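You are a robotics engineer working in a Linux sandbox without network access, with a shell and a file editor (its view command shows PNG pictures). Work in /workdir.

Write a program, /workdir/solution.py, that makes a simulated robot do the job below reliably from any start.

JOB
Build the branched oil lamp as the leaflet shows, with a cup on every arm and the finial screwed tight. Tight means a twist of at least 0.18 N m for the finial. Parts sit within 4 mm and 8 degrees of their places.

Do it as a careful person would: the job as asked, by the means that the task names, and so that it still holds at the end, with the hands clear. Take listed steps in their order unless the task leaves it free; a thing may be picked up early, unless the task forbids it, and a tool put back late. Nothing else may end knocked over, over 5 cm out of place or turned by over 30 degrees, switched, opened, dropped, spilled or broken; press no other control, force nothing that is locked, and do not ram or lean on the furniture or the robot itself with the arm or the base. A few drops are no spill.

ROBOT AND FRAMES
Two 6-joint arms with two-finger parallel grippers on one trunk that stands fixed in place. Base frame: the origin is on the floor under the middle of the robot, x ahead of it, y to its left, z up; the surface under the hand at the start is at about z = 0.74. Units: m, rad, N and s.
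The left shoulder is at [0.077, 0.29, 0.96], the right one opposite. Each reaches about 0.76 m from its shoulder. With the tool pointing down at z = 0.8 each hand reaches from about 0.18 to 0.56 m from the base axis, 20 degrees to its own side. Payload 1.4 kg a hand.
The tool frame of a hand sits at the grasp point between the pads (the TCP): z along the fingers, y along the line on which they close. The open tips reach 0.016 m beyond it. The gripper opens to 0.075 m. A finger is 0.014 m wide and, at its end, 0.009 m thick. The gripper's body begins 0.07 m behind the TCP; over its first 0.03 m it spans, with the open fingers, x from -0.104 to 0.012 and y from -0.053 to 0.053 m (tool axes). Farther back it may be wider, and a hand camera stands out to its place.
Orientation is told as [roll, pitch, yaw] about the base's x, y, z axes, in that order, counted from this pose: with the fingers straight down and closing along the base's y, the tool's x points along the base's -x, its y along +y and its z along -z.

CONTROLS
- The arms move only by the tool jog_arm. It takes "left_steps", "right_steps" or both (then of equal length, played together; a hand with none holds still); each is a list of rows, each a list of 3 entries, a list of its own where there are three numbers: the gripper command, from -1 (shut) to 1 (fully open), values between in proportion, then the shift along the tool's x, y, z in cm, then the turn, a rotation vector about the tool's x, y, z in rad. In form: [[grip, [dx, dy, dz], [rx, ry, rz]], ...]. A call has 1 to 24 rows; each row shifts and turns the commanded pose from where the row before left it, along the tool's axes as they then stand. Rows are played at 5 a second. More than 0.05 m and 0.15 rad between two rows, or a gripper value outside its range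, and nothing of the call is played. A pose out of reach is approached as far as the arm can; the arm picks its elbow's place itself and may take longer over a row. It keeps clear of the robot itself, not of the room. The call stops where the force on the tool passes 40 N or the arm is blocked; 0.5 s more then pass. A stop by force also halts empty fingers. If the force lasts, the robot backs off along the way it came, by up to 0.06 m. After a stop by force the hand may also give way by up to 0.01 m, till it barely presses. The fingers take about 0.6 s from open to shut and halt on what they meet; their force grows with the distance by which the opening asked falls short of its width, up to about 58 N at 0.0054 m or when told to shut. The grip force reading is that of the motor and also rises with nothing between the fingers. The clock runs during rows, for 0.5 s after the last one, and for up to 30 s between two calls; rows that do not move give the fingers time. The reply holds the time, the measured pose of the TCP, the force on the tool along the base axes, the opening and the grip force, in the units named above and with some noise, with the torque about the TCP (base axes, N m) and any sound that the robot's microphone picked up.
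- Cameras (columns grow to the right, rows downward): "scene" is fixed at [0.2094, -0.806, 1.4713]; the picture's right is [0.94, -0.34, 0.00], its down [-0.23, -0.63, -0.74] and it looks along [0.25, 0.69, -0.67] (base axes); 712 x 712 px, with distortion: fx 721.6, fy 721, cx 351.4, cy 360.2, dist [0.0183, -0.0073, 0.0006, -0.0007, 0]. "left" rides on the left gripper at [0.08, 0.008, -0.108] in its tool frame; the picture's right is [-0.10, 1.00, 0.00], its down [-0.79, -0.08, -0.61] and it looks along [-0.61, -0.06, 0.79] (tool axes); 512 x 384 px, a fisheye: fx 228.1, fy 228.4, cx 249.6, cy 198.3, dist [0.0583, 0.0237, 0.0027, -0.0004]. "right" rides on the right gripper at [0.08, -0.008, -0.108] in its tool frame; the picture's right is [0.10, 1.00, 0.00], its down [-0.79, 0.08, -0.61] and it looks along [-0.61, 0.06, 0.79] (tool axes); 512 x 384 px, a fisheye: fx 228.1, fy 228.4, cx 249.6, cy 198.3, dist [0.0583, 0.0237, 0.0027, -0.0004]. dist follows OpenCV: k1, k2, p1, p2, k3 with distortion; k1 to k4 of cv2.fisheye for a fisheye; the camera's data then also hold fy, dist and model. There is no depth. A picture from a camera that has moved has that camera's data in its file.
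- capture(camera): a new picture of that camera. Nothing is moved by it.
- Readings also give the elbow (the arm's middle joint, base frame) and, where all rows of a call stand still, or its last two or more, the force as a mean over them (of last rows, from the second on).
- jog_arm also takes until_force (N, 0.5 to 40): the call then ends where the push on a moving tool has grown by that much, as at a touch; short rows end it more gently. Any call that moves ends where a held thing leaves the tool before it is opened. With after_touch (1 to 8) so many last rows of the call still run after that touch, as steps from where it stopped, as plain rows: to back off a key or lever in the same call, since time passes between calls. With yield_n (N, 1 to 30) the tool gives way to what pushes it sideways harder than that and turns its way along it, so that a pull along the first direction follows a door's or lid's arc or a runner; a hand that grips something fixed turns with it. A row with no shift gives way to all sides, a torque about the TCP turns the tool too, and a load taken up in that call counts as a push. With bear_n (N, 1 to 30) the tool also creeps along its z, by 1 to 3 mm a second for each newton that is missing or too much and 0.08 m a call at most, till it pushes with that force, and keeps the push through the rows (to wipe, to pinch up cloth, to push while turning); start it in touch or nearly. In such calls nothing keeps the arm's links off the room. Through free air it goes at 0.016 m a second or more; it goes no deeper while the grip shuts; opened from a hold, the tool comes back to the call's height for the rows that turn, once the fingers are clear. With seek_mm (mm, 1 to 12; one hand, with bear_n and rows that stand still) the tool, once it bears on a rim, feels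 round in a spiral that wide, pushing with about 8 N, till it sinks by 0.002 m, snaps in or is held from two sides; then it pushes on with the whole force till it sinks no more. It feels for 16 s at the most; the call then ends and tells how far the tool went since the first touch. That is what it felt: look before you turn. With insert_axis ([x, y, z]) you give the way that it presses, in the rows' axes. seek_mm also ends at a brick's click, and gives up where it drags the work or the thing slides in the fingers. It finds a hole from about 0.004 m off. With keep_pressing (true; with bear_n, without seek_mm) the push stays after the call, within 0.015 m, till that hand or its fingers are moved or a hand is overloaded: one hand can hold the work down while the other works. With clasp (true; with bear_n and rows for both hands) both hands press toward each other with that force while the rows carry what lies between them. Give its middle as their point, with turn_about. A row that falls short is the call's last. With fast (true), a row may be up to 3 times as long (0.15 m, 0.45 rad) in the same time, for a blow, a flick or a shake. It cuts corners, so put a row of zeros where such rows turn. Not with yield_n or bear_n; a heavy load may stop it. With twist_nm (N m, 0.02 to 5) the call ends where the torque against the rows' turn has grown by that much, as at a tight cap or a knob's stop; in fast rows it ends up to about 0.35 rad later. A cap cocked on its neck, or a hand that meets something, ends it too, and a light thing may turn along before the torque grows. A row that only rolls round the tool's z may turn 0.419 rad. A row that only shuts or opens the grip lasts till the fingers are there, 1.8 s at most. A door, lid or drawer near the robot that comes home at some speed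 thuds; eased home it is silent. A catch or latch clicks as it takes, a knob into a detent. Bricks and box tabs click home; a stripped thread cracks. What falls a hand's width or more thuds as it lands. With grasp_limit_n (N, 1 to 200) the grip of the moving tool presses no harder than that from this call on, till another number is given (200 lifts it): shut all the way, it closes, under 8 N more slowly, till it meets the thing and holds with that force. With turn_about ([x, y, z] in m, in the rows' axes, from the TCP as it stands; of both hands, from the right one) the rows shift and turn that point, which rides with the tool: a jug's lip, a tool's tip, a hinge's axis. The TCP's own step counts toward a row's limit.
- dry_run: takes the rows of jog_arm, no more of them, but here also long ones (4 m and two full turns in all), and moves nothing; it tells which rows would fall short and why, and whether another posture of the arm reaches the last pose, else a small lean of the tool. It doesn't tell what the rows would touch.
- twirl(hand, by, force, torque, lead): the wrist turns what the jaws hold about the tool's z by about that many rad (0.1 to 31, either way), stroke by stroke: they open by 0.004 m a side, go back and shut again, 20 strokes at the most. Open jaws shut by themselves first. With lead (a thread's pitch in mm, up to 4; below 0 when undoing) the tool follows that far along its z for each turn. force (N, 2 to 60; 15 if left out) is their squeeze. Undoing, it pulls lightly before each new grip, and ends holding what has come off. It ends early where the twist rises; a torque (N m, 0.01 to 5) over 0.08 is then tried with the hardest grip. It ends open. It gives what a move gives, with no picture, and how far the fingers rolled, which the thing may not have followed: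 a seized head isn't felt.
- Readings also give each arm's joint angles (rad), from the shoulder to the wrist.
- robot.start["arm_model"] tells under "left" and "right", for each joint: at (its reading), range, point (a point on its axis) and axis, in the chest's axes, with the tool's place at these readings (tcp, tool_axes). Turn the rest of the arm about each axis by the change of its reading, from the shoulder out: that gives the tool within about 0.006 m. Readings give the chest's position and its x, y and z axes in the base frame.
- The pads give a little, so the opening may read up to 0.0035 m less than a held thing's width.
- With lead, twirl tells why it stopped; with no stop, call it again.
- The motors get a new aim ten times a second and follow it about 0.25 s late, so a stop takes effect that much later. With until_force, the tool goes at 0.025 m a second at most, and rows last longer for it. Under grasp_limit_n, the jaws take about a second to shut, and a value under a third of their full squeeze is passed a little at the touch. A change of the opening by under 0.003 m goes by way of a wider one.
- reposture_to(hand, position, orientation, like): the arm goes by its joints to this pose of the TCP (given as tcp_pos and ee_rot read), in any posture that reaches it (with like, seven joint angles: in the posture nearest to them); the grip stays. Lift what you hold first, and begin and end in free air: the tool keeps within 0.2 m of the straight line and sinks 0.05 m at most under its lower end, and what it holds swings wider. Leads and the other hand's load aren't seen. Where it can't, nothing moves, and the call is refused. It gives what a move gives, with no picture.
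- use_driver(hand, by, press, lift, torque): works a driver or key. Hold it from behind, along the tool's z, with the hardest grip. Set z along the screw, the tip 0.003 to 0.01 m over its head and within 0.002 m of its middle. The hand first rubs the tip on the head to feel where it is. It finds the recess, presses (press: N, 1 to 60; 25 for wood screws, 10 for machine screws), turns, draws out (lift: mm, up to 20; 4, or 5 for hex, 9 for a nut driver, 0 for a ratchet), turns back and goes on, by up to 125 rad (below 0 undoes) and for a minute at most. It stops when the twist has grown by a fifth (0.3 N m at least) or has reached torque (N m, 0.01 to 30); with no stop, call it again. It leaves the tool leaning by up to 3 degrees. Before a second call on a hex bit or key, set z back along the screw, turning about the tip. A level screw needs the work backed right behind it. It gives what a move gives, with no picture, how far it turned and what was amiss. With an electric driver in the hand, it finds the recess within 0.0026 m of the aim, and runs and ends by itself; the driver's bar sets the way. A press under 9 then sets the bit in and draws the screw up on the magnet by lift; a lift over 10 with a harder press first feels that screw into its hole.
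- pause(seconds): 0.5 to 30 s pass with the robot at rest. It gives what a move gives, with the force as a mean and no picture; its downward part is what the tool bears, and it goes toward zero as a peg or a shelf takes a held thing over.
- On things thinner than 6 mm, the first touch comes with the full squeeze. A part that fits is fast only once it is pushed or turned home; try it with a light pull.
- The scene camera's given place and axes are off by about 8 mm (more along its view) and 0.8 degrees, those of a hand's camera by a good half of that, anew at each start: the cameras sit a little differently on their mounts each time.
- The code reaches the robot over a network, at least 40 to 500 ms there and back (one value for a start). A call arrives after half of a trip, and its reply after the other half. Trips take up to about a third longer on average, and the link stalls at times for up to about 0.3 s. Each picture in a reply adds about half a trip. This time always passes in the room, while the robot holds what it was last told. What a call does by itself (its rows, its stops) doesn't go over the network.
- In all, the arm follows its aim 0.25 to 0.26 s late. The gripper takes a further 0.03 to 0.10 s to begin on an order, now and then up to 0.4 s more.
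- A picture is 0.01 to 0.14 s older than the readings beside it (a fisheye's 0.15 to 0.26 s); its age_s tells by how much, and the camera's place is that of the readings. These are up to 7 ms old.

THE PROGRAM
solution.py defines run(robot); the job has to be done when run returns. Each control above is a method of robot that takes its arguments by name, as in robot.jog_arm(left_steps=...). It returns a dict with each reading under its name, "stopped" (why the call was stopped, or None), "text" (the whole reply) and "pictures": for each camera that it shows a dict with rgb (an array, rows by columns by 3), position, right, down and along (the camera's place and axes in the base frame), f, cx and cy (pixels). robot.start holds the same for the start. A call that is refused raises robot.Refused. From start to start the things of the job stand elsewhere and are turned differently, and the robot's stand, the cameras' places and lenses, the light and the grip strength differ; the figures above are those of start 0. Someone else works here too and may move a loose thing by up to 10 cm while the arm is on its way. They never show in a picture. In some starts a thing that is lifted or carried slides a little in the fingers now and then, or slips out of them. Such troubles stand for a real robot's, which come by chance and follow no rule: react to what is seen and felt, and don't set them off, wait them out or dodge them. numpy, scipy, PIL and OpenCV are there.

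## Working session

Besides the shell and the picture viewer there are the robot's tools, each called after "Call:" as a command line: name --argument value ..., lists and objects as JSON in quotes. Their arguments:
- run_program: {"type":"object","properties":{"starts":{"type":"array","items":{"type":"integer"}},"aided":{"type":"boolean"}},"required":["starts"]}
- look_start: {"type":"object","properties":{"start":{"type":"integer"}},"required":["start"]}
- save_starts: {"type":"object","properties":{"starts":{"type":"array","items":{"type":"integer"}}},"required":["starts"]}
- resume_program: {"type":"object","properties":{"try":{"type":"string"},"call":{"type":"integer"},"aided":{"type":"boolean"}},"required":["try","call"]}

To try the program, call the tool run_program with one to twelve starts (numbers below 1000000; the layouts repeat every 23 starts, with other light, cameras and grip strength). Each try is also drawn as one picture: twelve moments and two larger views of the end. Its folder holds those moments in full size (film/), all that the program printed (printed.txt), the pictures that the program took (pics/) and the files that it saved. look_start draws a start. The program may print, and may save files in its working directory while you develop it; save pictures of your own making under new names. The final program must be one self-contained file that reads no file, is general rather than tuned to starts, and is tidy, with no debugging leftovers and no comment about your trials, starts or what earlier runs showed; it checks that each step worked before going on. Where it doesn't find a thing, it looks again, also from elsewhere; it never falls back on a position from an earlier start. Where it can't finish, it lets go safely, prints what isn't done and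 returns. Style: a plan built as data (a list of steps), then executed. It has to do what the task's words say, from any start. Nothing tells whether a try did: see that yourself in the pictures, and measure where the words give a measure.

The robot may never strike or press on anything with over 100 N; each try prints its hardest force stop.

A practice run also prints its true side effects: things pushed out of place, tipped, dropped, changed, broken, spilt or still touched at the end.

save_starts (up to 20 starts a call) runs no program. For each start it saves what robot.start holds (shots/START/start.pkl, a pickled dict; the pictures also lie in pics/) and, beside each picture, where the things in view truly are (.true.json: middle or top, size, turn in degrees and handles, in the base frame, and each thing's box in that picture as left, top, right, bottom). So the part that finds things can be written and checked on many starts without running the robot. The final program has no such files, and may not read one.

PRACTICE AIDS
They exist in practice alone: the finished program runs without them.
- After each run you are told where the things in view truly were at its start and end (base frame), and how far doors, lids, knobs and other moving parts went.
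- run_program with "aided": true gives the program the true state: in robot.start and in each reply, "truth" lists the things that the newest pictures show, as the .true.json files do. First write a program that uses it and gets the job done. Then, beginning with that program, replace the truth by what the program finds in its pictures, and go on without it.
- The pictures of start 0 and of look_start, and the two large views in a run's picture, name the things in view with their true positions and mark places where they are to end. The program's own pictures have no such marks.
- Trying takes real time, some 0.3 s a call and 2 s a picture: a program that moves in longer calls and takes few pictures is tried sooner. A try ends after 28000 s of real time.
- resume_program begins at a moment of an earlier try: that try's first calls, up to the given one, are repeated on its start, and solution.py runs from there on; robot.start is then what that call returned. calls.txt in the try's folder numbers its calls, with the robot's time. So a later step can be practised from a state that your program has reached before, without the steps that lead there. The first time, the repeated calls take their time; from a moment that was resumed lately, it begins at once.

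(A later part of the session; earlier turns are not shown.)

```bash
cd /workdir && cat src/bench.py src/eyes.py src/fit.py src/parts.py
```

```text
# ---------------------------------------------------------------- what is known of the table

UNSEEN = np.vstack([box((250, 650), (-300, 200), (950, 958), 0.02).skin, box((200, 700), 1600, (810, 815), 0.03).skin,
                    box((0, 400), 1600, (0, 5), 0.03).placed(pose(spin(1, -1.08), (0.64, 0, 0.76))).skin])
ASTRAY = turned([(0, 0), (110, 0), (110, 225), (0, 225)], 0.015).skin       # where a lamp that was moved may have its rod
SPOTS = np.array([(x, y, TABLE) for x in (0.36, 0.6) for y in (-0.45, -0.15, 0.15, 0.45)])


class Bench:
    """The hands, the things on the table, and what stands in the way."""
    LOW, HIGH = np.array([0.12, -0.8, TABLE - 0.0325]), np.array([0.8, 0.8, TABLE + 0.07])

    def __init__(self, robot):
        self.hands = [Hand(robot, side) for side in SIDES]
        self.hands[0].other, self.hands[1].other = self.hands[::-1]
        self.eyes, self.things, self.rng = Eyes(robot, self.hands), [], np.random.default_rng(0)
        self.fixed, self.lamp, self.last_seen = Obstacles((UNSEEN, 0)), None, []

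    def loose(self, kind=None):
        """The parts that are not on the lamp."""
        return [thing for thing in self.things if thing not in self.lamp.family and kind in (None, thing.kind)]

    def mounted(self, kind):
        return [thing for thing in self.lamp.family if thing.kind == kind]

    def held(self):
        return [hand.load for hand in self.hands if hand.load]

    def missing(self):
        return {kind: count - sum(thing.kind == kind for thing in self.things) for kind, count in COUNTS.items()}

    def solids(self, without=()):
        return [thing.solid for thing in self.things if thing not in without]

    def obstacles(self, without=()):
        obstacles = self.fixed + Obstacles((skin_of(self.solids(without)), 0), (TRUNK, 0.015))
        if self.lamp and self.lamp not in self.things:
            obstacles += Obstacles((skin_of([thing.solid for thing in self.lamp.family]), 0), (apply(self.lamp.at, ASTRAY), 0))
        return obstacles

    def around(self, hand):
        """All that a hand has to keep clear of."""
        return self.obstacles(hand.guests) + Obstacles((skin_of(hand.other.solids()), 0.015))

    def go(self, hand, tool):
        """Brings a hand to a pose through free air; the other hand makes way if it has to."""
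        q = hand.joints(tool)[0]
        crowded = Obstacles((skin_of(hand.other.solids()), 0), table=False).room(hand.solids(q[None]))[0] < 0.025
        if crowded and not hand.other.load or not hand.travel(q, self.around(hand)):
            self.park(hand.other)
            if not hand.travel(q, self.around(hand)):
                raise Trouble(f'the {hand.side} hand finds no way')

    def park(self, hand):
        if np.abs(hand.q - PARKED).max() > 0.1:
            hand.travel(PARKED, self.around(hand))

    def watch(self, hand, target, liking, distance=0.13, radius=0.03, avoid=Obstacles()):
        """A picture of a point from a direction that is liked; none if the hand finds no place for it."""
        obstacles = self.around(hand) + avoid
        blockers = [(shape, at) for shape, at in self.solids() + hand.other.solids() + self.clutter.rack
                    if shape.depth(apply(inv(at), target)) > 0.012]
        for q, _ in zip(self.eyes.viewpoint(hand, target, obstacles, blockers, distance, liking, radius), range(3)):
            if hand.travel(q, obstacles):
                return [self.eyes.look(hand)]
        return []

    def look_round(self, target, bearings, rise, distance, radius):
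        """Pictures of a point by the nearer hand, from several bearings about its own."""
        hand = min(self.hands, key=lambda hand: np.linalg.norm(shoulder(hand.side) - target))
        toward, views = unit((shoulder(hand.side) - target) * (1, 1, 0)), []
        self.park(hand.other)
        for bearing in bearings:
            liked = unit(spin(2, bearing) @ toward + rise * EZ)
            views += self.watch(hand, target, lambda directions: 6 * directions @ liked, distance, radius)
        return views

    def survey(self):
        """Looks all over the table, and finds the parts."""
        views = []
        for hand in self.hands:
            self.park(hand.other)
            views += [self.eyes.capture(hand) for q in SURVEY if hand.travel(q, self.around(hand))]
        self.park(self.hands[-1])
        views = self.eyes.chart(views)
        self.clutter = Clutter(views)
        self.search(views, self.LOW, self.HIGH)

    def search(self, views, low, high):
        """Finds missing parts in a box of space."""
        for thing in Search(views, self.solids(), self.clutter).run(low, high, self.missing()):
            self.clutter.erase(*thing.solid)
            if thing.kind == 'foot':
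                if self.lamp is None:
                    self.lamp = thing
                    Thing('rod', thing.at).put(thing, thing.at, spread(0.2, 0.1))
                self.lamp.at = pose(self.lamp.at[:3, :3], np.r_[thing.at[:2, 3], TABLE])
                self.things += self.lamp.family
                self.align_lamp()
            else:
                self.things.append(thing)
        self.clutter.update()
        self.fixed = Obstacles((self.clutter.points, 0.001))

    def find_missing(self):
        """Looks for missing parts where they were last seen, and then all over the table."""
        near = self.last_seen or [SPOTS.mean(0)]
        for spot in self.last_seen + sorted(SPOTS, key=lambda spot: np.linalg.norm(spot - near, axis=1).min()):
            if any(self.missing().values()):
                views = self.look_round(spot, (-1.3, -0.5, 0.0, 0.5, 1.3), 1.2, 0.22, 0.1)
                reach = np.array([0.19, 0.19, 1.0])
                self.search(views, np.maximum(spot - reach, self.LOW), np.minimum(spot + reach, self.HIGH))
                if self.lamp in self.things and np.linalg.norm(self.lamp.at[:3, 3] - spot) < 0.15:
                    self.search(views, self.lamp.at[:3, 3] - (0.15, 0.15, 0), self.lamp.at[:3, 3] + (0.15, 0.15, 0.28))
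        self.last_seen = []

    def lose(self, thing):
        """Gives up the belief of where a thing is. The lamp keeps its parts, to be found again as a whole."""
        self.last_seen.append(np.r_[thing.middle[:2], TABLE])
        self.things = [other for other in self.things if other not in thing.family]
        thing.put(None, thing.place, thing.doubt)

    def align_lamp(self):
        """Looks at the lamp from three sides to learn which way the faces of its rod stand."""
        foot, family, tries = self.lamp, self.lamp.family, []
        views = self.look_round(apply(foot.at, 0.16 * EZ), (-0.6, 0.0, 0.6), 0.4, 0.11, 0.03)
        start = [thing.at for thing in family]
        for yaw in np.radians(np.arange(0, 90 if len(family) < 6 else 360, 15)):
            for thing, at in zip(family, start):
                thing.at, thing.information = at, thing.doubt
            foot.at, foot.information = start[0] @ pose(spin(2, yaw)), spread((3, 3, 0.2), (0.1, 0.1, 10))
            sightings = [s for thing in family if thing.kind == 'rod' or thing.kind in HUBS
                         for s in sightings_of(thing, views, self.solids([thing]))]
            fit(sightings, WIDE)
            tries.append((sum(s.support for s in sightings), foot.at))
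        for thing, at in zip(family, start):
            thing.at = at
        foot.at = max(tries, key=lambda entry: entry[0])[1]

    def refit(self, things, views, reaches=(5, 3, 2)):
        """Fits things to new pictures; gives each thing's sightings."""
        seen = {}
        for thing in things:
            for link, _ in thing.chain:
                link.information = getattr(link, 'doubt', link.information)
            others = self.solids([thing])
            seen[thing] = [Sighting(view, thing.shape, [(view, True)] + thing.chain,
                                    in_the_way(others, view, thing.middle, thing.shape.radius), thing.kind != 'rod')
                           for view in views]
        fit([s for sightings in seen.values() for s in sightings], reaches)
        for hand in self.hands:
            if hand.view in views and (hand.view.q == hand.q).all():
                hand.trust(hand.view)
        return seen

    def confirm(self, thing, views):
        """Fits a thing to new pictures, from more first guesses if it seems to have shifted; tells whether it is there."""
        start, tries = thing.at, []
        doubt = np.linalg.cholesky(np.linalg.inv(thing.doubt))
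        for attempt in range(16):
            thing.at = start @ twist(doubt @ self.rng.normal(0, 2.0 if attempt else 0, 6))
            sightings = sightings_of(thing, views, self.solids([thing]), fixed=True)
            thing.information = thing.doubt
            fit(sightings, WIDE)
            tries.append((borne_out(sightings) + 0.1 * (attempt == 0), thing.at))
            if tries[0][0] > 0.7:
                break
        thing.at = max(tries, key=lambda entry: entry[0])[1]
        if borne_out(self.refit([thing], views, (3, 2))[thing]) > 0.4:
            return True
        thing.at = start
        return False

    def gone(self, view):
        """The things on the table that a picture should show, and does not."""
        brass, eye = widened(view.evidence, 2), view.at[:3, 3]
        screens = self.clutter.rack + [self.clutter.top] + [thing.solid for thing in self.things if thing.kind == 'rod']
        for thing in self.things:
            if thing.host is None and np.linalg.norm(thing.middle - eye) < 0.35:
                points = apply(thing.place, thing.shape.probes[0])
                shown = view.sample(view.clear, points) > 0.9
                for shape, at in screens:
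                    shown &= ~shape.hides(apply(inv(at), points), apply(inv(at), eye))
                if shown.sum() > 40 and view.sample(brass, points[shown]).mean() < -0.3:
                    yield thing


# ---------------------------------------------------------------- looking

SURVEY = np.radians([[52, -3, 99, 60, 109, 72], [-3, 8, 101, 50, 109, 82], [-20, 10, 95, 56, 103, 105],
                     [28, 9, 88, 57, 85, -11], [24, 7, 92, 51, 69, -79], [10, -9, 112, 37, 60, -103],
                     [-18, 1, 110, 47, 61, -103], [-26, 10, 115, 36, 101, -106], [-53, -3, 116, 64, 73, -59],
                     [-46, 7, 112, 37, 67, -87], [-28, -5, 112, 53, 59, -44], [-36, 8, 119, 29, 71, -28]])
PARKED = np.radians([-50, -10, 100, 65, 90, 0])


class Eyes:
    """Takes pictures with the hands' cameras and tells where they were taken from."""

    def __init__(self, robot, hands):
        self.robot, self.hands, self.map = robot, hands, None

    def capture(self, hand):
        picture = self.robot.capture(camera=hand.side)['pictures'][hand.side]
        view = View(picture, hand.lens, hand.place, hand.side)
        view.q, hand.view = hand.q, view
        own = hand.solids()
        covered = np.zeros(view.hidden.shape, np.uint8)
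        for shape, at in own[:6] + own[8:] + hand.other.solids():
            X = apply(inv(view.at) @ at, shape.skin)
            X = X[X[:, 2] > 0.15 * np.linalg.norm(X, axis=1)]
            if len(X) > 2:
                cv2.fillConvexPoly(covered, cv2.convexHull(view.lens.project(X).round().astype(np.int32)), 1)
        view.hidden = cv2.dilate(covered, np.ones((7, 7), np.uint8)) > 0
        return view

    def chart(self, views):
        """Makes the table's map from first pictures, and learns from them how the arms truly stand."""
        placed = [max(views[:4], key=lambda v: v.table().sum())]
        self.map = TableMap(placed)
        for lap in range(4):
            before = len(placed)
            for view in views + views:
                if view not in placed and self.map.locate(view, wide=True):
                    self.map.add(view)
                    placed.append(view)
            if len(placed) < 4 or (lap > 1 and len(placed) == before):
                break
            self.map.adjust(placed)
            for hand in self.hands:
                hand.linkage.sightings = [v for v in placed if v.side == hand.side]
            calibrate([hand.linkage for hand in self.hands if hand.linkage.sightings])
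            placed = [v for hand in self.hands for v in hand.linkage.believable()]
            self.map = TableMap(placed)
            for hand in self.hands:
                for view in views:
                    if view.side == hand.side and view not in placed:
                        view.at = hand.linkage.tool(view.q) @ hand.linkage.mount
        if any(len(hand.linkage.sightings) < 5 for hand in self.hands):
            raise Trouble('the pictures of the table do not fit together')
        for view in placed:
            view.information = spread(0.4, 0.08)
        for hand in self.hands:
            hand.linkage.sightings = []
        return placed

    def look(self, hand):
        """A new picture; where the table tells its place, the hand's place is corrected too."""
        view = self.capture(hand)
        view.information = spread(1.5, 0.3)
        if self.map.locate(view):
            hand.trust(view)
        return view

    def viewpoint(self, hand, target, obstacles, blockers, distance, liking, radius=0.03):
        """Joint angles from which the hand's camera sees the target freely, from a direction that is liked."""
        rng, n = hand.rng, 6000
        q = rng.uniform(Q_LOW + 0.15, Q_HIGH - 0.15, (n, 6))
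        q[:, :3], q[:, 3] = (0, 0, 1.5), rng.uniform(-1.0, 2.1, n)
        heading = np.arctan2(*(target - shoulder(hand.side))[1::-1])
        q[:, 0] = -SIGN[hand.side] * heading + rng.uniform(-0.6, 0.6, n)
        cameras = forward(hand.side, q) @ hand.linkage.mount
        span = distance * (1 + 0.9 * rng.random(n) ** 2)
        rim = np.minimum(radius / span * 228, 70)
        pixels = np.c_[rng.uniform(150, 350, n), rng.uniform(12 + rim, 160 - rim)]
        toward = -np.einsum('nij,nj->ni', cameras[:, :3, :3], hand.lens.rays(pixels))
        cameras[:, :3, 3] = target + span[:, None] * toward
        q, reach = hand.linkage.joints(cameras @ inv(hand.linkage.mount))
        cost = np.log(span / distance) - liking(toward) + 0.5 * np.linalg.norm((q - hand.q) * hand.LEVER, axis=1)
        order = np.nonzero((reach > 0.12) & (cameras[:, 2, 3] > TABLE + 0.035))[0]
        probes = target + np.vstack([np.zeros(3), 0.3 * radius * np.eye(3), -0.3 * radius * np.eye(3)[:2]])
        for k in order[np.argsort(cost[order])][:250]:
            if any(shape.hides(apply(inv(at), probes), apply(inv(at), cameras[k, :3, 3])).any() for shape, at in blockers):
                continue
            if hand.room(obstacles, q[k:k + 1], enough=0.016)[0] >= 0.016:
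                yield q[k]


# ---------------------------------------------------------------- fitting shapes to pictures

WIDE = (8, 5, 3, 2)                 # how far (pixels) edges are sought, round by round, from a poor first guess


class Sighting:
    """A shape in a picture. Its pose in the camera is a chain of uncertain poses, some of them inverted."""

    def __init__(self, view, shape, chain, blockers=(), brass=True):
        self.view, self.shape, self.chain, self.blockers, self.brass = view, shape, chain, blockers, brass
        self.support, self.count = 0.0, 0

    def links(self):
        return [inv(link.at) if inverted else link.at for link, inverted in self.chain]

    def relative(self):
        T = np.eye(4)
        for link in self.links():
            T = T @ link
        return T

    def choose(self, most=400):
        """Picks the edge samples that the camera should see: outlines and sharp creases."""
        T, edges, lens = self.relative(), self.shape.edges, self.view.lens
        eye = inv(T)[:3, 3]
        facing = np.einsum('nki,ni->nk', edges[:, 2:], unit(eye - edges[:, 0]))
        rim = facing[:, 0] * facing[:, 1] < 0
        index = np.nonzero(rim | (self.shape.sharp & (facing.min(1) > 0.2)))[0]
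        index = index[sample(self.view.clear, lens.project(apply(T, edges[index, 0]))) > 0.9]
        index = index[np.linspace(0, len(index) - 1, min(len(index), most)).astype(int)]
        outward = unit(edges[index, 2] + edges[index, 3])
        keep = ~self.shape.hides(edges[index, 0] + 0.0004 * outward, eye)
        index, outward = index[keep], outward[keep]
        for shape, at in self.blockers:
            if not len(index):
                break
            back = inv(at) @ self.view.at
            keep = ~shape.hides(apply(back @ T, edges[index, 0] + 0.001 * outward), back[:3, 3], 0.0007)
            index, outward = index[keep], outward[keep]
        self.index, self.outward, self.rim = index, outward, rim[index]

    def search(self, reach):
        """Looks across each chosen edge, this many pixels each way, for the edge in the picture."""
        T, edges, lens = self.relative(), self.shape.edges[self.index], self.view.lens
        at, rates = pixel_rates(lens, apply(T, edges[:, 0]))
        along, out = (np.einsum('nij,nj->ni', rates, d @ T[:3, :3].T) for d in (edges[:, 1], self.outward))
        across = unit(along[:, ::-1] * (1, -1) + 1e-9)
        across *= np.where((across * out).sum(1) < 0, -1, 1)[:, None]
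        offsets = np.arange(-np.ceil(reach) - 2, np.ceil(reach) + 2.1, 0.5)
        line = (at[:, None] + offsets[:, None] * across[:, None]).reshape(-1, 2)
        shade = sample(self.view.shades, line).reshape(len(at), len(offsets), 4)
        offset, self.strength, self.bare = locate_edges(shade, offsets, reach, self.rim & self.brass)
        self.across, self.found = across, at + offset[:, None] * across
        self.share = np.minimum(np.linalg.norm(along, axis=1) * 0.002 / 3, 1)

    def misses(self):
        """How far (pixels) the model's edges lie from the found ones, and the rates of that for each link."""
        links, X = self.links(), self.shape.edges[self.index, 0]
        inner = []
        for link in links[::-1]:
            inner.append(X)
            X = apply(link, X)
        at, rates = pixel_rates(self.view.lens, X)
        row, J = np.einsum('ni,nij->nj', self.across, rates), []
        for (_, inverted), link, local in zip(self.chain, links, inner[::-1]):
            if inverted:
                J.append(-np.c_[row, np.cross(apply(link, local), row)])
            row = row @ link[:3, :3]
            if not inverted:
                J.append(np.c_[row, np.cross(local, row)])
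        return ((at - self.found) * self.across).sum(1), J


def locate_edges(shade, offsets, reach, outline):
    """The likeliest edge on each line of samples: its offset, its strength, and whether brass ends there."""
    rise = shade[:, 2:] - shade[:, :-2]
    offsets, n = offsets[1:-1], np.arange(len(shade))
    brass = shade[..., 3]
    bare = outline & (brass[:, len(offsets) // 2:].min(1) < 0.3) & (brass[:, :len(offsets) // 2 + 2].max(1) > 0.6)
    fading = np.sqrt(2 * np.maximum(-rise[..., 3], 0) * np.maximum(rise[..., 2] - rise[..., 1], 0))
    score = np.where(bare[:, None], fading, np.linalg.norm(rise[..., :3], axis=-1))
    peak = (score[:, 1:-1] >= score[:, :-2]) & (score[:, 1:-1] > score[:, 2:]) & (np.abs(offsets[1:-1]) <= reach)
    rank = np.sqrt(score[:, 1:-1]) * peak * np.exp(-(offsets[1:-1] / reach) ** 2)
    k = rank.argmax(1) + 1
    low, top, high = score[n, k - 1], score[n, k], score[n, k + 1]
    fraction = np.clip((low - high) / (2 * (low + high) - 4 * top - 1e-9), -0.5, 0.5)
    return offsets[k] + 0.5 * fraction, top * peak[n, k - 1], bare


def fit(sightings, reaches=(5, 3, 2)):
    """Moves all uncertain poses of the sightings till the edges agree; updates what is known of them."""
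    unknowns = list({id(link): link for s in sightings for link, _ in s.chain}.values())
    place = {id(link): slice(6 * k, 6 * k + 6) for k, link in enumerate(unknowns)}
    priors = [link.at for link in unknowns]
    for reach in reaches:
        for s in sightings:
            s.choose()
        sightings = [s for s in sightings if len(s.index)]
        for s in sightings:
            s.search(reach)
        for scale in (reach / 2, reach / 3, reach / 4):
            H, pull = np.zeros((6 * len(unknowns),) * 2), np.zeros(6 * len(unknowns))
            for link, prior in zip(unknowns, priors):
                k = place[id(link)]
                H[k, k], pull[k] = link.information, link.information @ untwist(inv(prior) @ link.at)
            for s in sightings:
                miss, rates = s.misses()
                J = np.zeros((len(miss), len(pull)))
                for (link, _), rate in zip(s.chain, rates):
                    J[:, place[id(link)]] += rate
                trust = np.clip(s.strength / np.where(s.bare, 0.12, 0.08), 0, 1) ** 2
                weight = s.share * trust / (1 + (miss / scale) ** 2) ** 2 / np.where(s.bare, 0.7, 0.8) ** 2
                H += J.T @ (J * weight[:, None])
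                pull += J.T @ (miss * weight)
                s.count, s.support = len(miss), (trust * (np.abs(miss) < 0.9)).sum() / max(len(miss), 1)
            step = -np.linalg.solve(H, pull)
            for link in unknowns:
                link.at = link.at @ twist(step[place[id(link)]])
    doubt = np.linalg.inv(H)
    for link in unknowns:
        link.information = np.linalg.inv(doubt[place[id(link)], place[id(link)]])


def borne_out(sightings):
    """The share of a fitted thing's edges that the pictures show; a half where too little of it can be seen."""
    return (sum(s.support * s.count for s in sightings) + 6) / (sum(s.count for s in sightings) + 12)


# ---------------------------------------------------------------- the parts (mm; each stands on its origin)

SOCKET = 21.0


def arm_bends(reach):
    return np.array([(0, 6.7), (0.326 * reach, 17.3), (0.62 * reach, 7), (reach - 5.5, 7), (reach - 1.6, 8.6),
                     (reach, 12.5), (reach, 21.5)])


def lamp_arm(reach):
    """An arm; its origin is where the block sits on the hub, and x points to the cup."""
    bends, shape = arm_bends(reach), box(7, 7, (-15.7, 0)) + box(11.2, 11.2, (0, 15.1))
    for a, b in zip(bends, bends[1:]):
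        shape += tube(a, b, 3.45)
    seat = turned([(0, 21), (5, 21), (9.4, 22.7), (9.4, 24.5), (2.8, 24.5), (2.8, 32), (0, 32)])
    return (shape + seat.placed(shift(x=reach / 1000))).tidied()


def hub(lobes):
    turns = [pose(spin(2, 2 * np.pi * k / lobes)) for k in range(lobes)]
    lobe = [(26.2, -11.1), (28.2, -10.3), (29.1, -8.2), (29.1, 8.2), (28.2, 10.3), (26.2, 11.1), (11.1, 11.1)]
    corners = np.vstack([lobe[:7 if lobes == 4 else 6] @ T[:2, :2].T for T in turns])
    body = sum((box(58, 22, (0, 18)).placed(T) for T in turns[:lobes // 2]), Shape()).tidied()
    holes = sum((square_hole(SOCKET, 7.7, 18).placed(T) for T in turns), square_hole(0, 8.9, 18))
    return Shape(body.solids, body.skin, prism_edges(corners, 0, 17.7)) + holes


def rod(side=8.0, taper=195.6, neck=201.8, top=217.6):
    square = np.array([(-1, -1), (1, -1), (1, 1), (-1, 1)]) / 2
    cone = np.vstack([np.c_[square * side, [taper] * 4], np.c_[square * 5.8, [neck] * 4]]) / 1000
    thread = turned([(0, neck), (3.7, neck), (3.7, top - 1.2), (2.7, top), (0, top)])
    return (box(side, side, (23, taper)) + convex(cone) + thread).tidied()


SHAPES = {
    'foot': turned([(0, 0), (73, 0), (73, 7.5), (45, 15), (14, 24), (0, 24)], 0.006),
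    'rod': rod(),
    'dish': turned([(0, 0), (47, 0), (58, 6.5), (61.5, 11), (60, 11), (47, 3), (12, 3), (12, 22), (6, 22), (6, 18)], 0.005),
    'short baluster': turned([(0, 0), (12, 0), (12.4, 3.3), (16.7, 9), (17.9, 15), (17, 20), (11.9, 27), (12.3, 30),
                              (6.1, 30), (6.1, 26)]),
    'tall baluster': turned([(0, 0), (12.4, 0), (12.4, 2.7), (9.4, 9), (9.2, 17.5), (13.2, 26), (13.4, 33.3), (9.4, 41.8),
                             (9.2, 51.3), (12.2, 56.4), (12.5, 60), (6.1, 60), (6.1, 56)]),
    'cross hub': hub(4),
    'straight hub': hub(2),
    'long arm': lamp_arm(85),
    'short arm': lamp_arm(48.6),
    'cup': turned([(0, 0), (9.5, 0), (9.2, 1.8), (7.2, 4.5), (7.6, 8.9), (15.4, 12.3), (19.4, 18.2), (20.5, 26.5),
                   (19.6, 27.8), (18, 22), (8, 13), (0, 12)]),
    'bowl': turned([(0, 0), (12.3, 0), (12.3, 2.3), (9.3, 8), (9.7, 15.7), (22.1, 23), (25.8, 28.1), (26.6, 36.8),
                    (25.4, 36.8), (20, 26), (9.5, 24), (9.5, 36.6), (6.2, 36.6), (6.2, 33)]),
    'finial': turned([(0, 0), (13.4, 0), (13.8, 11.8), (8.7, 16.4), (8.3, 18.1), (11.1, 24.2), (7.6, 33.4), (1.3, 45), (0, 45)]),
}
COUNTS = {kind: {'long arm': 4, 'short arm': 2, 'cup': 6}.get(kind, 1) for kind in SHAPES if kind != 'rod'}
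```

```bash
cd /workdir && cat src/grasp.py src/plan.py
```

```text
# ---------------------------------------------------------------- ways to hold the parts

def pinch(centre, axis, width, about=None, firm=True):
    """A line (mm) along which the fingers can close on a part, and an axis about which that line may be turned.

    A firm pinch holds the part well enough to mount it."""
    return np.array(centre) / 1000, unit(axis), width / 1000, about, firm


def arm_pinches(reach):
    pinches, bends = [pinch((0, 0, z), EY, 11.2) for z in (9, 10, 11, 12)], np.insert(arm_bends(reach), 1, 0, 1)
    for a, b in zip(bends[:3], bends[1:]):
        for s in (0.35, 0.5, 0.65):
            pinches.append(pinch(a + s * (b - a), EY, 6.9, unit(b - a), False))
    ends = [((reach - 2, 0, 17.8), EZ, 28.3), ((0, 0, -0.3), EZ, 30.8), ((0, 0, -11), EX, 7), ((reach, 0, 25), EX, 18.8),
            ((reach / 2 - 1, 0, 12), EX, reach + 9)]
    return pinches + [pinch(*end, firm=False) for end in ends if end[2] < 65] * 2


PINCHES = {
    'foot': [pinch((0, 0, z), axis, 8) for z in (50, 65, 80, 110, 165, 185) for axis in (EX, EY)],
    'dish': [pinch((0, 0, 16), EY, 24, EZ)],
    'short baluster': [pinch((0, 0, 15), EY, 35.8, EZ), pinch((0, 0, 15), EZ, 30, firm=False)],
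    'tall baluster': [pinch((0, 0, 30), EY, 26.8, EZ), pinch((0, 0, 58), EY, 24.8, EZ), pinch((0, 0, 30), EZ, 60, firm=False)],
    'cross hub': [pinch((0, 0, 10), axis, 58.2) for axis in (EX, EY)] * 2
    + [pinch(21 * side, EZ, 18, firm=False) for side in (EX, EY, -EX, -EY)],
    'straight hub': [pinch((0, 0, 10), EY, 22.2), pinch((0, 0, 10), EX, 58.2)] * 2
    + [pinch((x, 0, 9), EY, 22.2, firm=False) for x in (-19, 19)],
    'long arm': arm_pinches(85),
    'short arm': arm_pinches(48.6),
    'cup': [pinch((0, 0, 24), EY, 40.6, EZ)] * 3 + [pinch((0, 0, 1), EY, 19, EZ, False)],
    'bowl': [pinch((0, 0, 33), EY, 53, EZ)] * 3 + [pinch((0, 0, 2), EY, 24.6, EZ, False)],
    'finial': [pinch((0, 0, 7), EY, 27.4, EZ)] * 3 + [pinch((0, 0, 24.2), EY, 22.2, EZ, False)],
}


class Grasps:
    """A stack of tool poses on a part, in the part's axes.

    Each has the part's width there, how wide the fingers come, how far beyond the TCP they pinch, a cost, whether it is
    firm, and the pose in which the fingers come: a lying arm may be met askew, for they turn it as they close."""

    def __init__(self, tools, width, opening, depth, cost, firm, start=None):
        self.tools, self.width, self.opening, self.depth, self.cost, self.firm = tools, width, opening, depth, cost, firm
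        self.start = tools if start is None else start

    def __len__(self):
        return len(self.width)

    def __getitem__(self, index):
        return Grasps(*(np.asarray(column)[index] for column in vars(self).values()))

    def repeated(self, count):
        return self[None][np.zeros(count, int)]

    @property
    def pinch(self):
        """The point of the part between the pads."""
        return self.tools[..., :3, 3] + self.tools[..., :3, 2] * np.asarray(self.depth)[..., None]

    def pivoted(self, angle):
        """The grasps after the tool has turned about the line along which the fingers close."""
        R = self.tools[..., :3, :3] @ spin(1, angle)
        tools = pose(R, self.pinch - R[..., 2] * np.asarray(self.depth)[..., None])
        return Grasps(tools, self.width, self.opening, self.depth, self.cost, self.firm)

    @classmethod
    def drawn(cls, kind, rng, firm, place=None, count=40000):
        """Grasps at random on the firm pinches of a part, or on all; given its place, such as clear the table."""
        pinches, columns = [p for p in PINCHES[kind] if p[4] or not firm], []
        n, up = count // len(pinches), EZ if place is None else place[2, :3]
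        for centre, axis, width, about, _ in pinches:
            y = np.outer(rng.choice((-1, 1), 5 * n), axis)
            if about is not None:
                y = Rotation.from_rotvec(np.outer(rng.uniform(0, 2 * np.pi, 5 * n), about)).apply(y)
            y = y[np.argsort(np.abs(y @ up) + 0.05 * rng.random(5 * n))[:n]]
            z = unit(np.cross(y, rng.normal(size=(n, 3)) + 1.2 * np.cross(y, up)))
            if kind == 'finial' and firm:
                z = np.tile(-EZ, (n, 1))
            x, depth, spare = np.cross(y, z), rng.uniform(-0.004, 0.012, n), rng.choice((0.006, 0.01, 0.016), n)
            aside = np.clip(rng.normal(0.003 * (x @ up), 0.002), -0.004, 0.004) * (not firm)
            skew = rng.uniform(-0.75, 0.75, n) * rng.integers(0, 2, n) * ('arm' in kind and about is not None)
            opening = np.minimum(width + spare + 0.025 * np.abs(skew), Hand.OPEN)
            if place is not None:
                above = apply(place, centre)[2] - TABLE + aside * (x @ up) - 0.007 * np.abs(x @ up)
                above -= (opening / 2 + 0.009) * np.abs(y @ up) + rng.uniform(0.0007, 0.003, n)
                depth = np.maximum(depth, 0.016 - above / np.maximum(-z @ up, 1e-3))
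            cost = 5000 * (depth - 0.002) ** 2 + 20000 * aside ** 2 + 0.003 / spare + 2 * np.abs(skew)
            cost += 0.6 * firm * np.arccos(np.clip(-z[:, 2], -1, 1)) ** 2
            tools = pose(np.stack([x, y, z], -1), aside[:, None] * x - depth[:, None] * z)
            start = pose(Rotation.from_rotvec(np.outer(skew, up)).as_matrix(), centre) @ tools
            columns.append((moved(tools, centre), np.full(n, width), opening, depth, cost, np.full(n, firm), start))
        grasps = cls(*map(np.concatenate, zip(*columns)))
        return grasps[grasps.depth < 0.0135]

    def as_held(self, hand):
        """This grasp, as it has turned out in the hand."""
        return Grasps(hand.grasp, self.width, self.opening, apply(inv(hand.grasp), self.pinch)[2], 0.0, self.firm)


def drawn_back(tool, distance):
    return tool @ shift(z=-distance)


# ---------------------------------------------------------------- where the parts belong

ROD_TOP = 0.218
HEIGHTS = {'dish': 0.024, 'short baluster': 0.046, 'cross hub': 0.076, 'tall baluster': 0.094,
           'straight hub': 0.154, 'bowl': 0.172, 'finial': 0.2086}
HUBS = {'long arm': ('cross hub', 4), 'short arm': ('straight hub', 2)}
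REACH = {'long arm': 0.085, 'short arm': 0.0486}


def turns(n):
    return pose(spin(2, np.arange(n) * 2 * np.pi / n))


def lead(kind):
    """How far above its seat a part first meets its host."""
    return ROD_TOP - HEIGHTS[kind] if kind in HEIGHTS else 0.0157 if kind in HUBS else 0.0075


def hover(kind):
    """How far above its host a part is brought through free air."""
    return 0.009 if kind == 'finial' else 0.025


def free_seats(bench, kind):
    """The hosts that have room for a part, and the poses that it may take on them."""
    lamp = bench.lamp.family
    if kind in HEIGHTS:
        return [(lamp[1], shift(z=HEIGHTS[kind]) @ turn) for turn in turns(4 if 'hub' in kind else 72)]
    if kind in HUBS:
        hub = next(thing for thing in lamp if thing.kind == HUBS[kind][0])
        seats = turns(HUBS[kind][1]) @ shift(x=SOCKET / 1000, z=0.018)
        return [(hub, seat) for seat in seats if all(gap(seat, arm.at)[0] > 0.012 for arm in hub.guests)]
    return [(arm, shift(x=REACH[arm.kind], z=0.0245) @ turn) for arm in lamp if arm.kind in HUBS and not arm.guests
            for turn in turns(72)]


# ---------------------------------------------------------------- choosing grasps

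SLACK = 0.007                       # how much wider than a part the fingers open to let it go
STANDOFF = 0.06                     # how far before a grasp the careful moves begin


class Stop:
    """Tool poses, one for each candidate of a plan, where a hand has to stand clear of obstacles.

    Obstacles without a table are given in a part's axes, and only the gripper counts against them."""
    LEAST, ENOUGH = 0.002, 0.008

    def __init__(self, hand, tools, width, obstacles):
        self.hand, self.tools, self.width, self.obstacles = hand, tools, np.minimum(width, Hand.OPEN), obstacles

    def strain(self, index):
        """How awkward the poses are for the arm; infinite where it can't stand."""
        if not self.obstacles.table:
            return 0.0
        tools = self.tools[index]
        q, room = self.hand.rough_joints(tools)
        lowest = (tools[:, 2, :3] @ CORNERS.T).min(1) + tools[:, 2, 3] - np.abs(tools[:, 2, 1]) * self.width[index] / 2
        return np.where((room > 0.08) & (lowest > TABLE), 0.03 / np.maximum(room - 0.04, 0.04)
                        + 0.1 * np.abs(q[:, 4] - np.pi / 2), np.inf)

    def room(self, index):
        hand, tools, width = self.hand, self.tools[index], self.width[index]
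        solids = hand.solids(hand.joints(tools)[0], width) if self.obstacles.table else gripper(hand.side, tools, width)
        return self.obstacles.room(solids, self.ENOUGH, self.LEAST)


def sift(cost, stops, wanted=10, patience=4000):
    """The candidates that pass all stops, the best first, and their costs."""
    index = np.nonzero(np.isfinite(cost))[0]
    cost = cost[index]
    for stop in stops:
        cost = cost + stop.strain(index) / np.sqrt(len(stops))
        index, cost = index[np.isfinite(cost)], cost[np.isfinite(cost)]
    room, tried = np.zeros(len(index)), np.arange(min(patience, len(index)))
    ranks = np.argsort(cost)[tried + ((tried / patience) ** 2 * (len(index) - len(tried))).astype(int)]
    for batch in np.split(ranks, [50, 150, 300, 600, 1000, 1500, 2200, 3000]):
        room[batch] = Stop.ENOUGH
        for stop in stops:
            batch = batch[room[batch] > Stop.LEAST]
            if len(batch):
                room[batch] = np.minimum(room[batch], stop.room(index[batch]))
        if (room > Stop.LEAST).sum() >= 3 * wanted or (room > 0.005).sum() >= wanted:
            break
    cost = cost + 0.0025 / np.maximum(room, 1e-6)
    passed = np.nonzero(room > Stop.LEAST)[0]
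    passed = passed[np.argsort(cost[passed])]
    return index[passed], cost[passed]


class Snug(Stop):
    """The fingers on a part, or drawn back from it: they may come as close as they like, but must not touch."""

    def __init__(self, hand, thing, grasps, back=0.0):
        skin = apply(inv(thing.place), skin_of([member.solid for member in thing.family]))
        super().__init__(hand, drawn_back(grasps.tools, back), grasps.width + (SLACK - 0.002 if back else 0.002),
                         Obstacles((skin, 0), table=False))

    def room(self, index):
        solids = gripper(self.hand.side, self.tools[index], self.width[index])
        return np.where(self.obstacles.room(solids, 0.001, -0.0005) > -0.0005, self.ENOUGH, 0.0)


def taking(bench, hand, thing, grasps, grace=0.0):
    """The stops of a hand that takes a part from where it is; with grace, it may come that much closer to things."""
    tools, obstacles = thing.place @ grasps.start, bench.obstacles().wider(-grace)
    return [Stop(hand, drawn_back(tools, back), grasps.opening, obstacles) for back in (0, STANDOFF, 0.025)] + [
        Snug(hand, thing, grasps), Stop(hand, moved(tools, 0.04 * EZ), grasps.width, bench.obstacles(thing.family))]


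class Mount:
    """How parts get mounted: with which grasps, on which seats, and let go how far above them.

    Once a part is on the rod, the hand may pivot about its pads, so that the rod passes the gripper's body."""
    PIVOT_HEIGHT = 0.16

    def __init__(self, hand, kind, grasps, hosts, seats, drop, pivot):
        self.hand, self.kind, self.grasps, self.hosts, self.seats = hand, kind, grasps, hosts, seats
        self.drop, self.pivot, self.cost = drop, pivot, grasps.cost + 25 * drop + 0.4 * (pivot != 0) + 0.3 * np.abs(pivot)

    def __getitem__(self, k):
        return Mount(self.hand, self.kind, self.grasps[k], self.hosts[k], self.seats[k], self.drop[k], self.pivot[k])

    @classmethod
    def drawn(cls, bench, hand, kind, grasps):
        hosts, seats = map(np.array, zip(*free_seats(bench, kind)))
        rng, n, low = bench.rng, len(grasps), HEIGHTS.get(kind, 1) < 0.1
        which = rng.integers(0, len(seats), n)
        drop = low * np.maximum(rng.uniform(-0.03, 0.04, n), 0)
        lean = np.arctan2(-grasps.tools[:, 2, 0], -grasps.tools[:, 2, 2])
        pivot = low * (rng.random(n) < 0.7) * (lean - rng.uniform(0.98, 1.25, n))
        return cls(hand, kind, grasps, hosts[which], seats[which], drop, pivot)

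    @property
    def turning(self):
        """The height over its seat at which the hand pivots about the part."""
        return np.maximum(self.PIVOT_HEIGHT - HEIGHTS.get(self.kind, 1) - self.grasps.pinch[..., 2], self.drop)

    def aim(self, height):
        """The tool's pose with the held part at a height over its seat."""
        return moved(self.hosts.place @ self.seats, height * EZ) @ self.hand.grasp

    def stops(self, thing, obstacles):
        places = {host: host.place for host in set(self.hosts)}
        seats, hand, grasps = np.reshape([places[host] for host in self.hosts], (-1, 4, 4)) @ self.seats, self.hand, self.grasps
        after, turning = grasps.pivoted(self.pivot), self.turning

        def stop(grasps, height, back=0.0, slack=0.0):
            tools = drawn_back(moved(seats, np.multiply.outer(height, EZ)) @ grasps.tools, back)
            return Stop(hand, tools, grasps.width + slack, obstacles)

        stops = [stop(after, self.drop, slack=SLACK), stop(grasps, lead(self.kind) + hover(self.kind))]
        if self.kind != 'finial':
            stops += [stop(grasps, turning), stop(after, turning), stop(after, (turning + self.drop) / 2),
                      stop(after, self.drop, 0.02, SLACK), stop(after, self.drop, 0.045, SLACK)]
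        return stops + [Snug(hand, thing, after, back) for back in (0, 0.012, 0.024)]


def plan_mounts(bench, hand, thing, grasps, stops=(), wanted=10):
    """Ways to mount a part with some of these grasps, which also pass some more stops; the best first."""
    mounts = Mount.drawn(bench, hand, thing.kind, grasps)
    index, mounts.cost = sift(mounts.cost, mounts.stops(thing, bench.obstacles([thing])) + list(stops), wanted)
    return [(cost, mounts[k]) for k, cost in zip(index, mounts.cost)]


def plan_direct(bench, hand, thing):
    """Ways for one hand to mount a part, after picking it up if it has not yet."""
    if thing.host is hand:
        return plan_mounts(bench, hand, thing, hand.hold.as_held(hand).repeated(4000)) if hand.hold.firm else []
    grasps = Grasps.drawn(thing.kind, bench.rng, True, thing.place)
    return plan_mounts(bench, hand, thing, grasps, taking(bench, hand, thing, grasps))


class Laden(Stop):
    """A stop at which the part in the hand has to be clear of the obstacles too."""

    def __init__(self, hand, thing, places, grasps, obstacles):
        super().__init__(hand, places @ grasps.tools, grasps.width, obstacles)
        self.places, self.shape = places, thing.shape

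    def room(self, index):
        cargo = self.obstacles.room([(self.shape, self.places[index])], self.ENOUGH + 0.004, self.LEAST)
        return np.minimum(super().room(index), cargo - 0.004)


def any_grasps(bench, hand, thing, grace=0.0):
    """Grasps by which a part can be lifted, or the one by which it is held; and the stops on the way to them."""
    if thing.host is hand:
        return hand.hold.as_held(hand).repeated(1), []
    grasps = Grasps.drawn(thing.kind, bench.rng, False, thing.place, 80000)
    return grasps, taking(bench, hand, thing, grasps, grace)


def plan_pass(bench, giver, thing):
    """A way to pass a part to the other hand, which can then mount it: the two grasps and the part's place in the air."""
    gives, stops = any_grasps(bench, giver, thing)
    if stops and not len(sift(gives.cost, stops, 1, 1500)[0]):
        return None
    mounts = plan_mounts(bench, giver.other, thing, Grasps.drawn(thing.kind, bench.rng, True), wanted=5)
    for take in [way.grasps for _, way in mounts[:1] + mounts[1::4][:2 if stops else 8]]:
        bulk = [solid for back in (0, 0.015, 0.03, STANDOFF) for width in (take.width, take.opening)
                for solid in gripper(giver.other.side, drawn_back(take.tools, back), width)]
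        near = Obstacles((skin_of(bulk), 0.002 if stops else 0.0), table=False)
        apart = [Stop(giver, drawn_back(gives.tools, back), gives.width + SLACK, near) for back in (0, 0.015, 0.04)]
        for k in sift(gives.cost, apart[:1] + stops + apart[1:], 4, 1500)[0][:9:3]:
            place = meeting(bench, giver, thing, gives[k], take)
            if place is not None:
                return gives[k], take, place
    return None


def meeting(bench, giver, thing, give, take, n=100000):
    """The best place at which both hands can hold a part at once, if there is one."""
    rng, taker, obstacles = bench.rng, giver.other, bench.obstacles([thing]).wider(0.012)
    R, middles = Rotation.random(n, rng).as_matrix(), rng.uniform((0.26, -0.12, 0.07), (0.54, 0.3, 0.3), (n, 3))
    places = pose(R, middles + TABLE * EZ - R @ thing.shape.middle)
    places = places[taker.rough_joints(places @ take.tools)[1] > 0.12]
    places = places[giver.rough_joints(places @ give.tools)[1] > 0.12]
    stops = [Stop(hand, drawn_back(places @ grasp.tools, back), np.full(len(places), grasp.opening), obstacles)
             for hand, grasp, back in ((taker, take, 0), (giver, give, 0.05), (taker, take, STANDOFF))]
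    stops.append(Laden(giver, thing, places, give.repeated(len(places)), obstacles))
    for place in places[sift(3 * places[:, 2, 3], stops, 8, 600)[0]]:
        q = {hand: hand.joints(place @ grasp.tools)[0] for hand, grasp in ((giver, give), (taker, take))}
        limbs = {hand: Obstacles((skin_of(hand.solids(q[hand])), 0), table=False) for hand in q}
        if all(limbs[hand.other].room(hand.solids(q[hand][None])[8:])[0] > 0.02 for hand in q):
            return place
    return None


# ---------------------------------------------------------------- making room

def workplace(bench):
    """Where the lamp is best built: the right hand reaches all its seats there, and the left hand the cups'."""
    shape, at = bench.clutter.top
    spots = np.c_[np.arange(0.36, 0.5, 0.002), np.full(70, -0.11), np.full(70, TABLE)]
    rims = spots[:, None] + 0.074 * spin(2, np.arange(12) * np.pi / 6)[:, :, 0] - 0.02 * EZ
    return spots[(shape.depth(apply(inv(at), rims)) < 0).all(1).argmax()]


def lamp_zones(bench):
    """The room that the lamp needs, round the workplace and on its way there: lines on the table, and their radii."""
    return [(workplace(bench), workplace(bench), 0.115), (bench.lamp.at[:3, 3], workplace(bench), 0.088)]


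def approach_zone(thing):
    """The room that the nearer hand needs to get at a part."""
    toward = min((shoulder(side) - thing.middle for side in SIDES), key=np.linalg.norm)
    return thing.middle, thing.middle + 0.3 * toward, 0.075


def leeway(zones, points):
    """How far the points lie outside these zones."""
    distances = []
    for start, end, radius in zones:
        way, offsets = (end - start)[:2], (points - start)[..., :2]
        along = np.clip(offsets @ way / (way @ way + 1e-9), 0, 1)
        distances.append(np.linalg.norm(offsets - along[..., None] * way, axis=-1) - radius)
    return np.min(distances, 0)


def free_spots(bench, thing, zones, count):
    """Spots on the table, outside the zones, that have room for a part and are handy for its hand; and their costs.

    Arms reach the right hand by way of the left one; cups may wait on either side till the lamp has arms."""
    rng, (top, at), radius = bench.rng, bench.clutter.top, thing.shape.radius
    waits = thing.kind == 'cup' and not bench.mounted('long arm')
    sides = SIDES[:1] if thing.kind in HUBS else SIDES if waits else SIDES[1:]
    spots = rng.uniform((0.2, -0.62, TABLE), (0.62, 0.62, TABLE), (20000, 3))
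    others = np.vstack([skin_of(bench.solids([thing])), bench.clutter.points])
    free = cKDTree(others[:, :2]).query(spots[:, :2])[0] - radius
    edge = (top.skin[:, :2].max(0) - np.abs(apply(inv(at), spots)[:, :2])).min(1) - radius
    aside = leeway(zones, spots) - radius
    far = np.min([np.abs(np.linalg.norm((spots - shoulder(side))[:, :2], axis=1) - 0.34) for side in sides], 0)
    cost = 12 * np.maximum(far - 0.06, 0) + 25 * np.maximum(0.05 - free, 0) + 15 * np.maximum(0.06 - aside, 0)
    cost += np.linalg.norm(spots - thing.middle, axis=1) + 20 * np.maximum(0.04 - edge, 0)
    cost += 100 * ((free < 0.008) | (edge < 0.005) | (aside < 0.01))
    chosen = np.argsort(cost)[(max((cost < 100).sum(), 50) * rng.random(count) ** 3).astype(int)]
    return spots[chosen], cost[chosen]


def resting_places(bench, thing, zones, grasps):
    """Free places on the table for a part in these grasps: their poses, leans and costs.

    An arm is laid on its side, or leant over so far that it lies down by itself; the other parts stand.
    At need, a part that is in hand is set down just as it hangs in the fingers."""
    rng, shape, count = bench.rng, thing.shape, len(grasps)
    (spots, cost), yaws = free_spots(bench, thing, zones, count), spin(2, rng.uniform(-np.pi, np.pi, count))
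    R, leans = yaws.copy(), np.zeros(count)
    if thing.kind in HUBS:
        side, leans = rng.integers(0, 2, count), np.maximum(rng.uniform(-0.8, 0.9, count), 0)
        R = R @ np.array([swing(down, -EZ) for down in shape.rests[:2]])[side]
        R = R @ spin(0, np.sign(shape.rests[side, 1]) * leans)
    anyhow = (rng.random(count) < 0.1) & bool(thing.host)
    R[anyhow] = (yaws @ DOWN @ inv(grasps.tools)[:, :3, :3])[anyhow]
    p, lift = spots - R @ shape.middle, anyhow * rng.uniform(0, 0.02, count)
    p[:, 2] = TABLE + lift - (R[:, 2] @ shape.skin[ConvexHull(shape.skin).vertices].T).min(1)
    return pose(R, p), leans * ~anyhow, cost + np.where(anyhow, 5 + 100 * lift, leans)


def plan_stagings(bench, hand, thing, zones, grace=0.0):
    """Ways for a hand to put a part somewhere handier: cost, grasp, place, and how far it leans there."""
    (grasps, stops), obstacles = any_grasps(bench, hand, thing, grace), bench.obstacles([thing])
    index, cost = sift(grasps.cost, stops, 30) if stops else ([0], np.zeros(1))
    if not len(index):
        return []
    which = bench.rng.integers(0, len(index), 30000)
    grasps = grasps[index][which]
    places, leans, extra = resting_places(bench, thing, zones, grasps)
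    stops = [Stop(hand, drawn_back(moved(places, 0.002 * EZ) @ grasps.tools, back), grasps.width + SLACK, obstacles)
             for back in (0, 0.045)] + [Laden(hand, thing, moved(places, 0.03 * EZ), grasps, obstacles)]
    return [(c, grasps[k], places[k], leans[k]) for k, c in zip(*sift(cost[which] + extra, stops, 5))]


def plan_slides(bench, hand):
    """Ways for a hand to slide the lamp to the workplace by its rod: cost, grasp and the place where it ends."""
    foot, obstacles = bench.lamp, bench.obstacles(bench.lamp.family)
    grasps = Grasps.drawn('foot', bench.rng, True, foot.at)
    turn = bench.rng.uniform(-0.7, 0.7, len(grasps))
    ends = pose(spin(2, turn) @ foot.at[:3, :3], workplace(bench))
    askew = wrap(4 * (np.arctan2(ends[:, 1, 0], ends[:, 0, 0]) - 0.45)) / 4
    halfway = pose(spin(2, turn / 2) @ foot.at[:3, :3], (foot.at[:3, 3] + workplace(bench)) / 2)
    stops = taking(bench, hand, foot, grasps) + [
        Stop(hand, drawn_back(places @ grasps.tools, back), grasps.width + SLACK, obstacles.wider(0.006))
        for places, back in ((ends, 0), (ends, 0.045), (halfway, 0))]
    cost = grasps.cost + 12 * grasps.pinch[:, 2] + 0.5 * np.abs(turn) + 3 * askew ** 2
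    return [(c, grasps[k], ends[k]) for k, c in zip(*sift(cost, stops, 5))]
```

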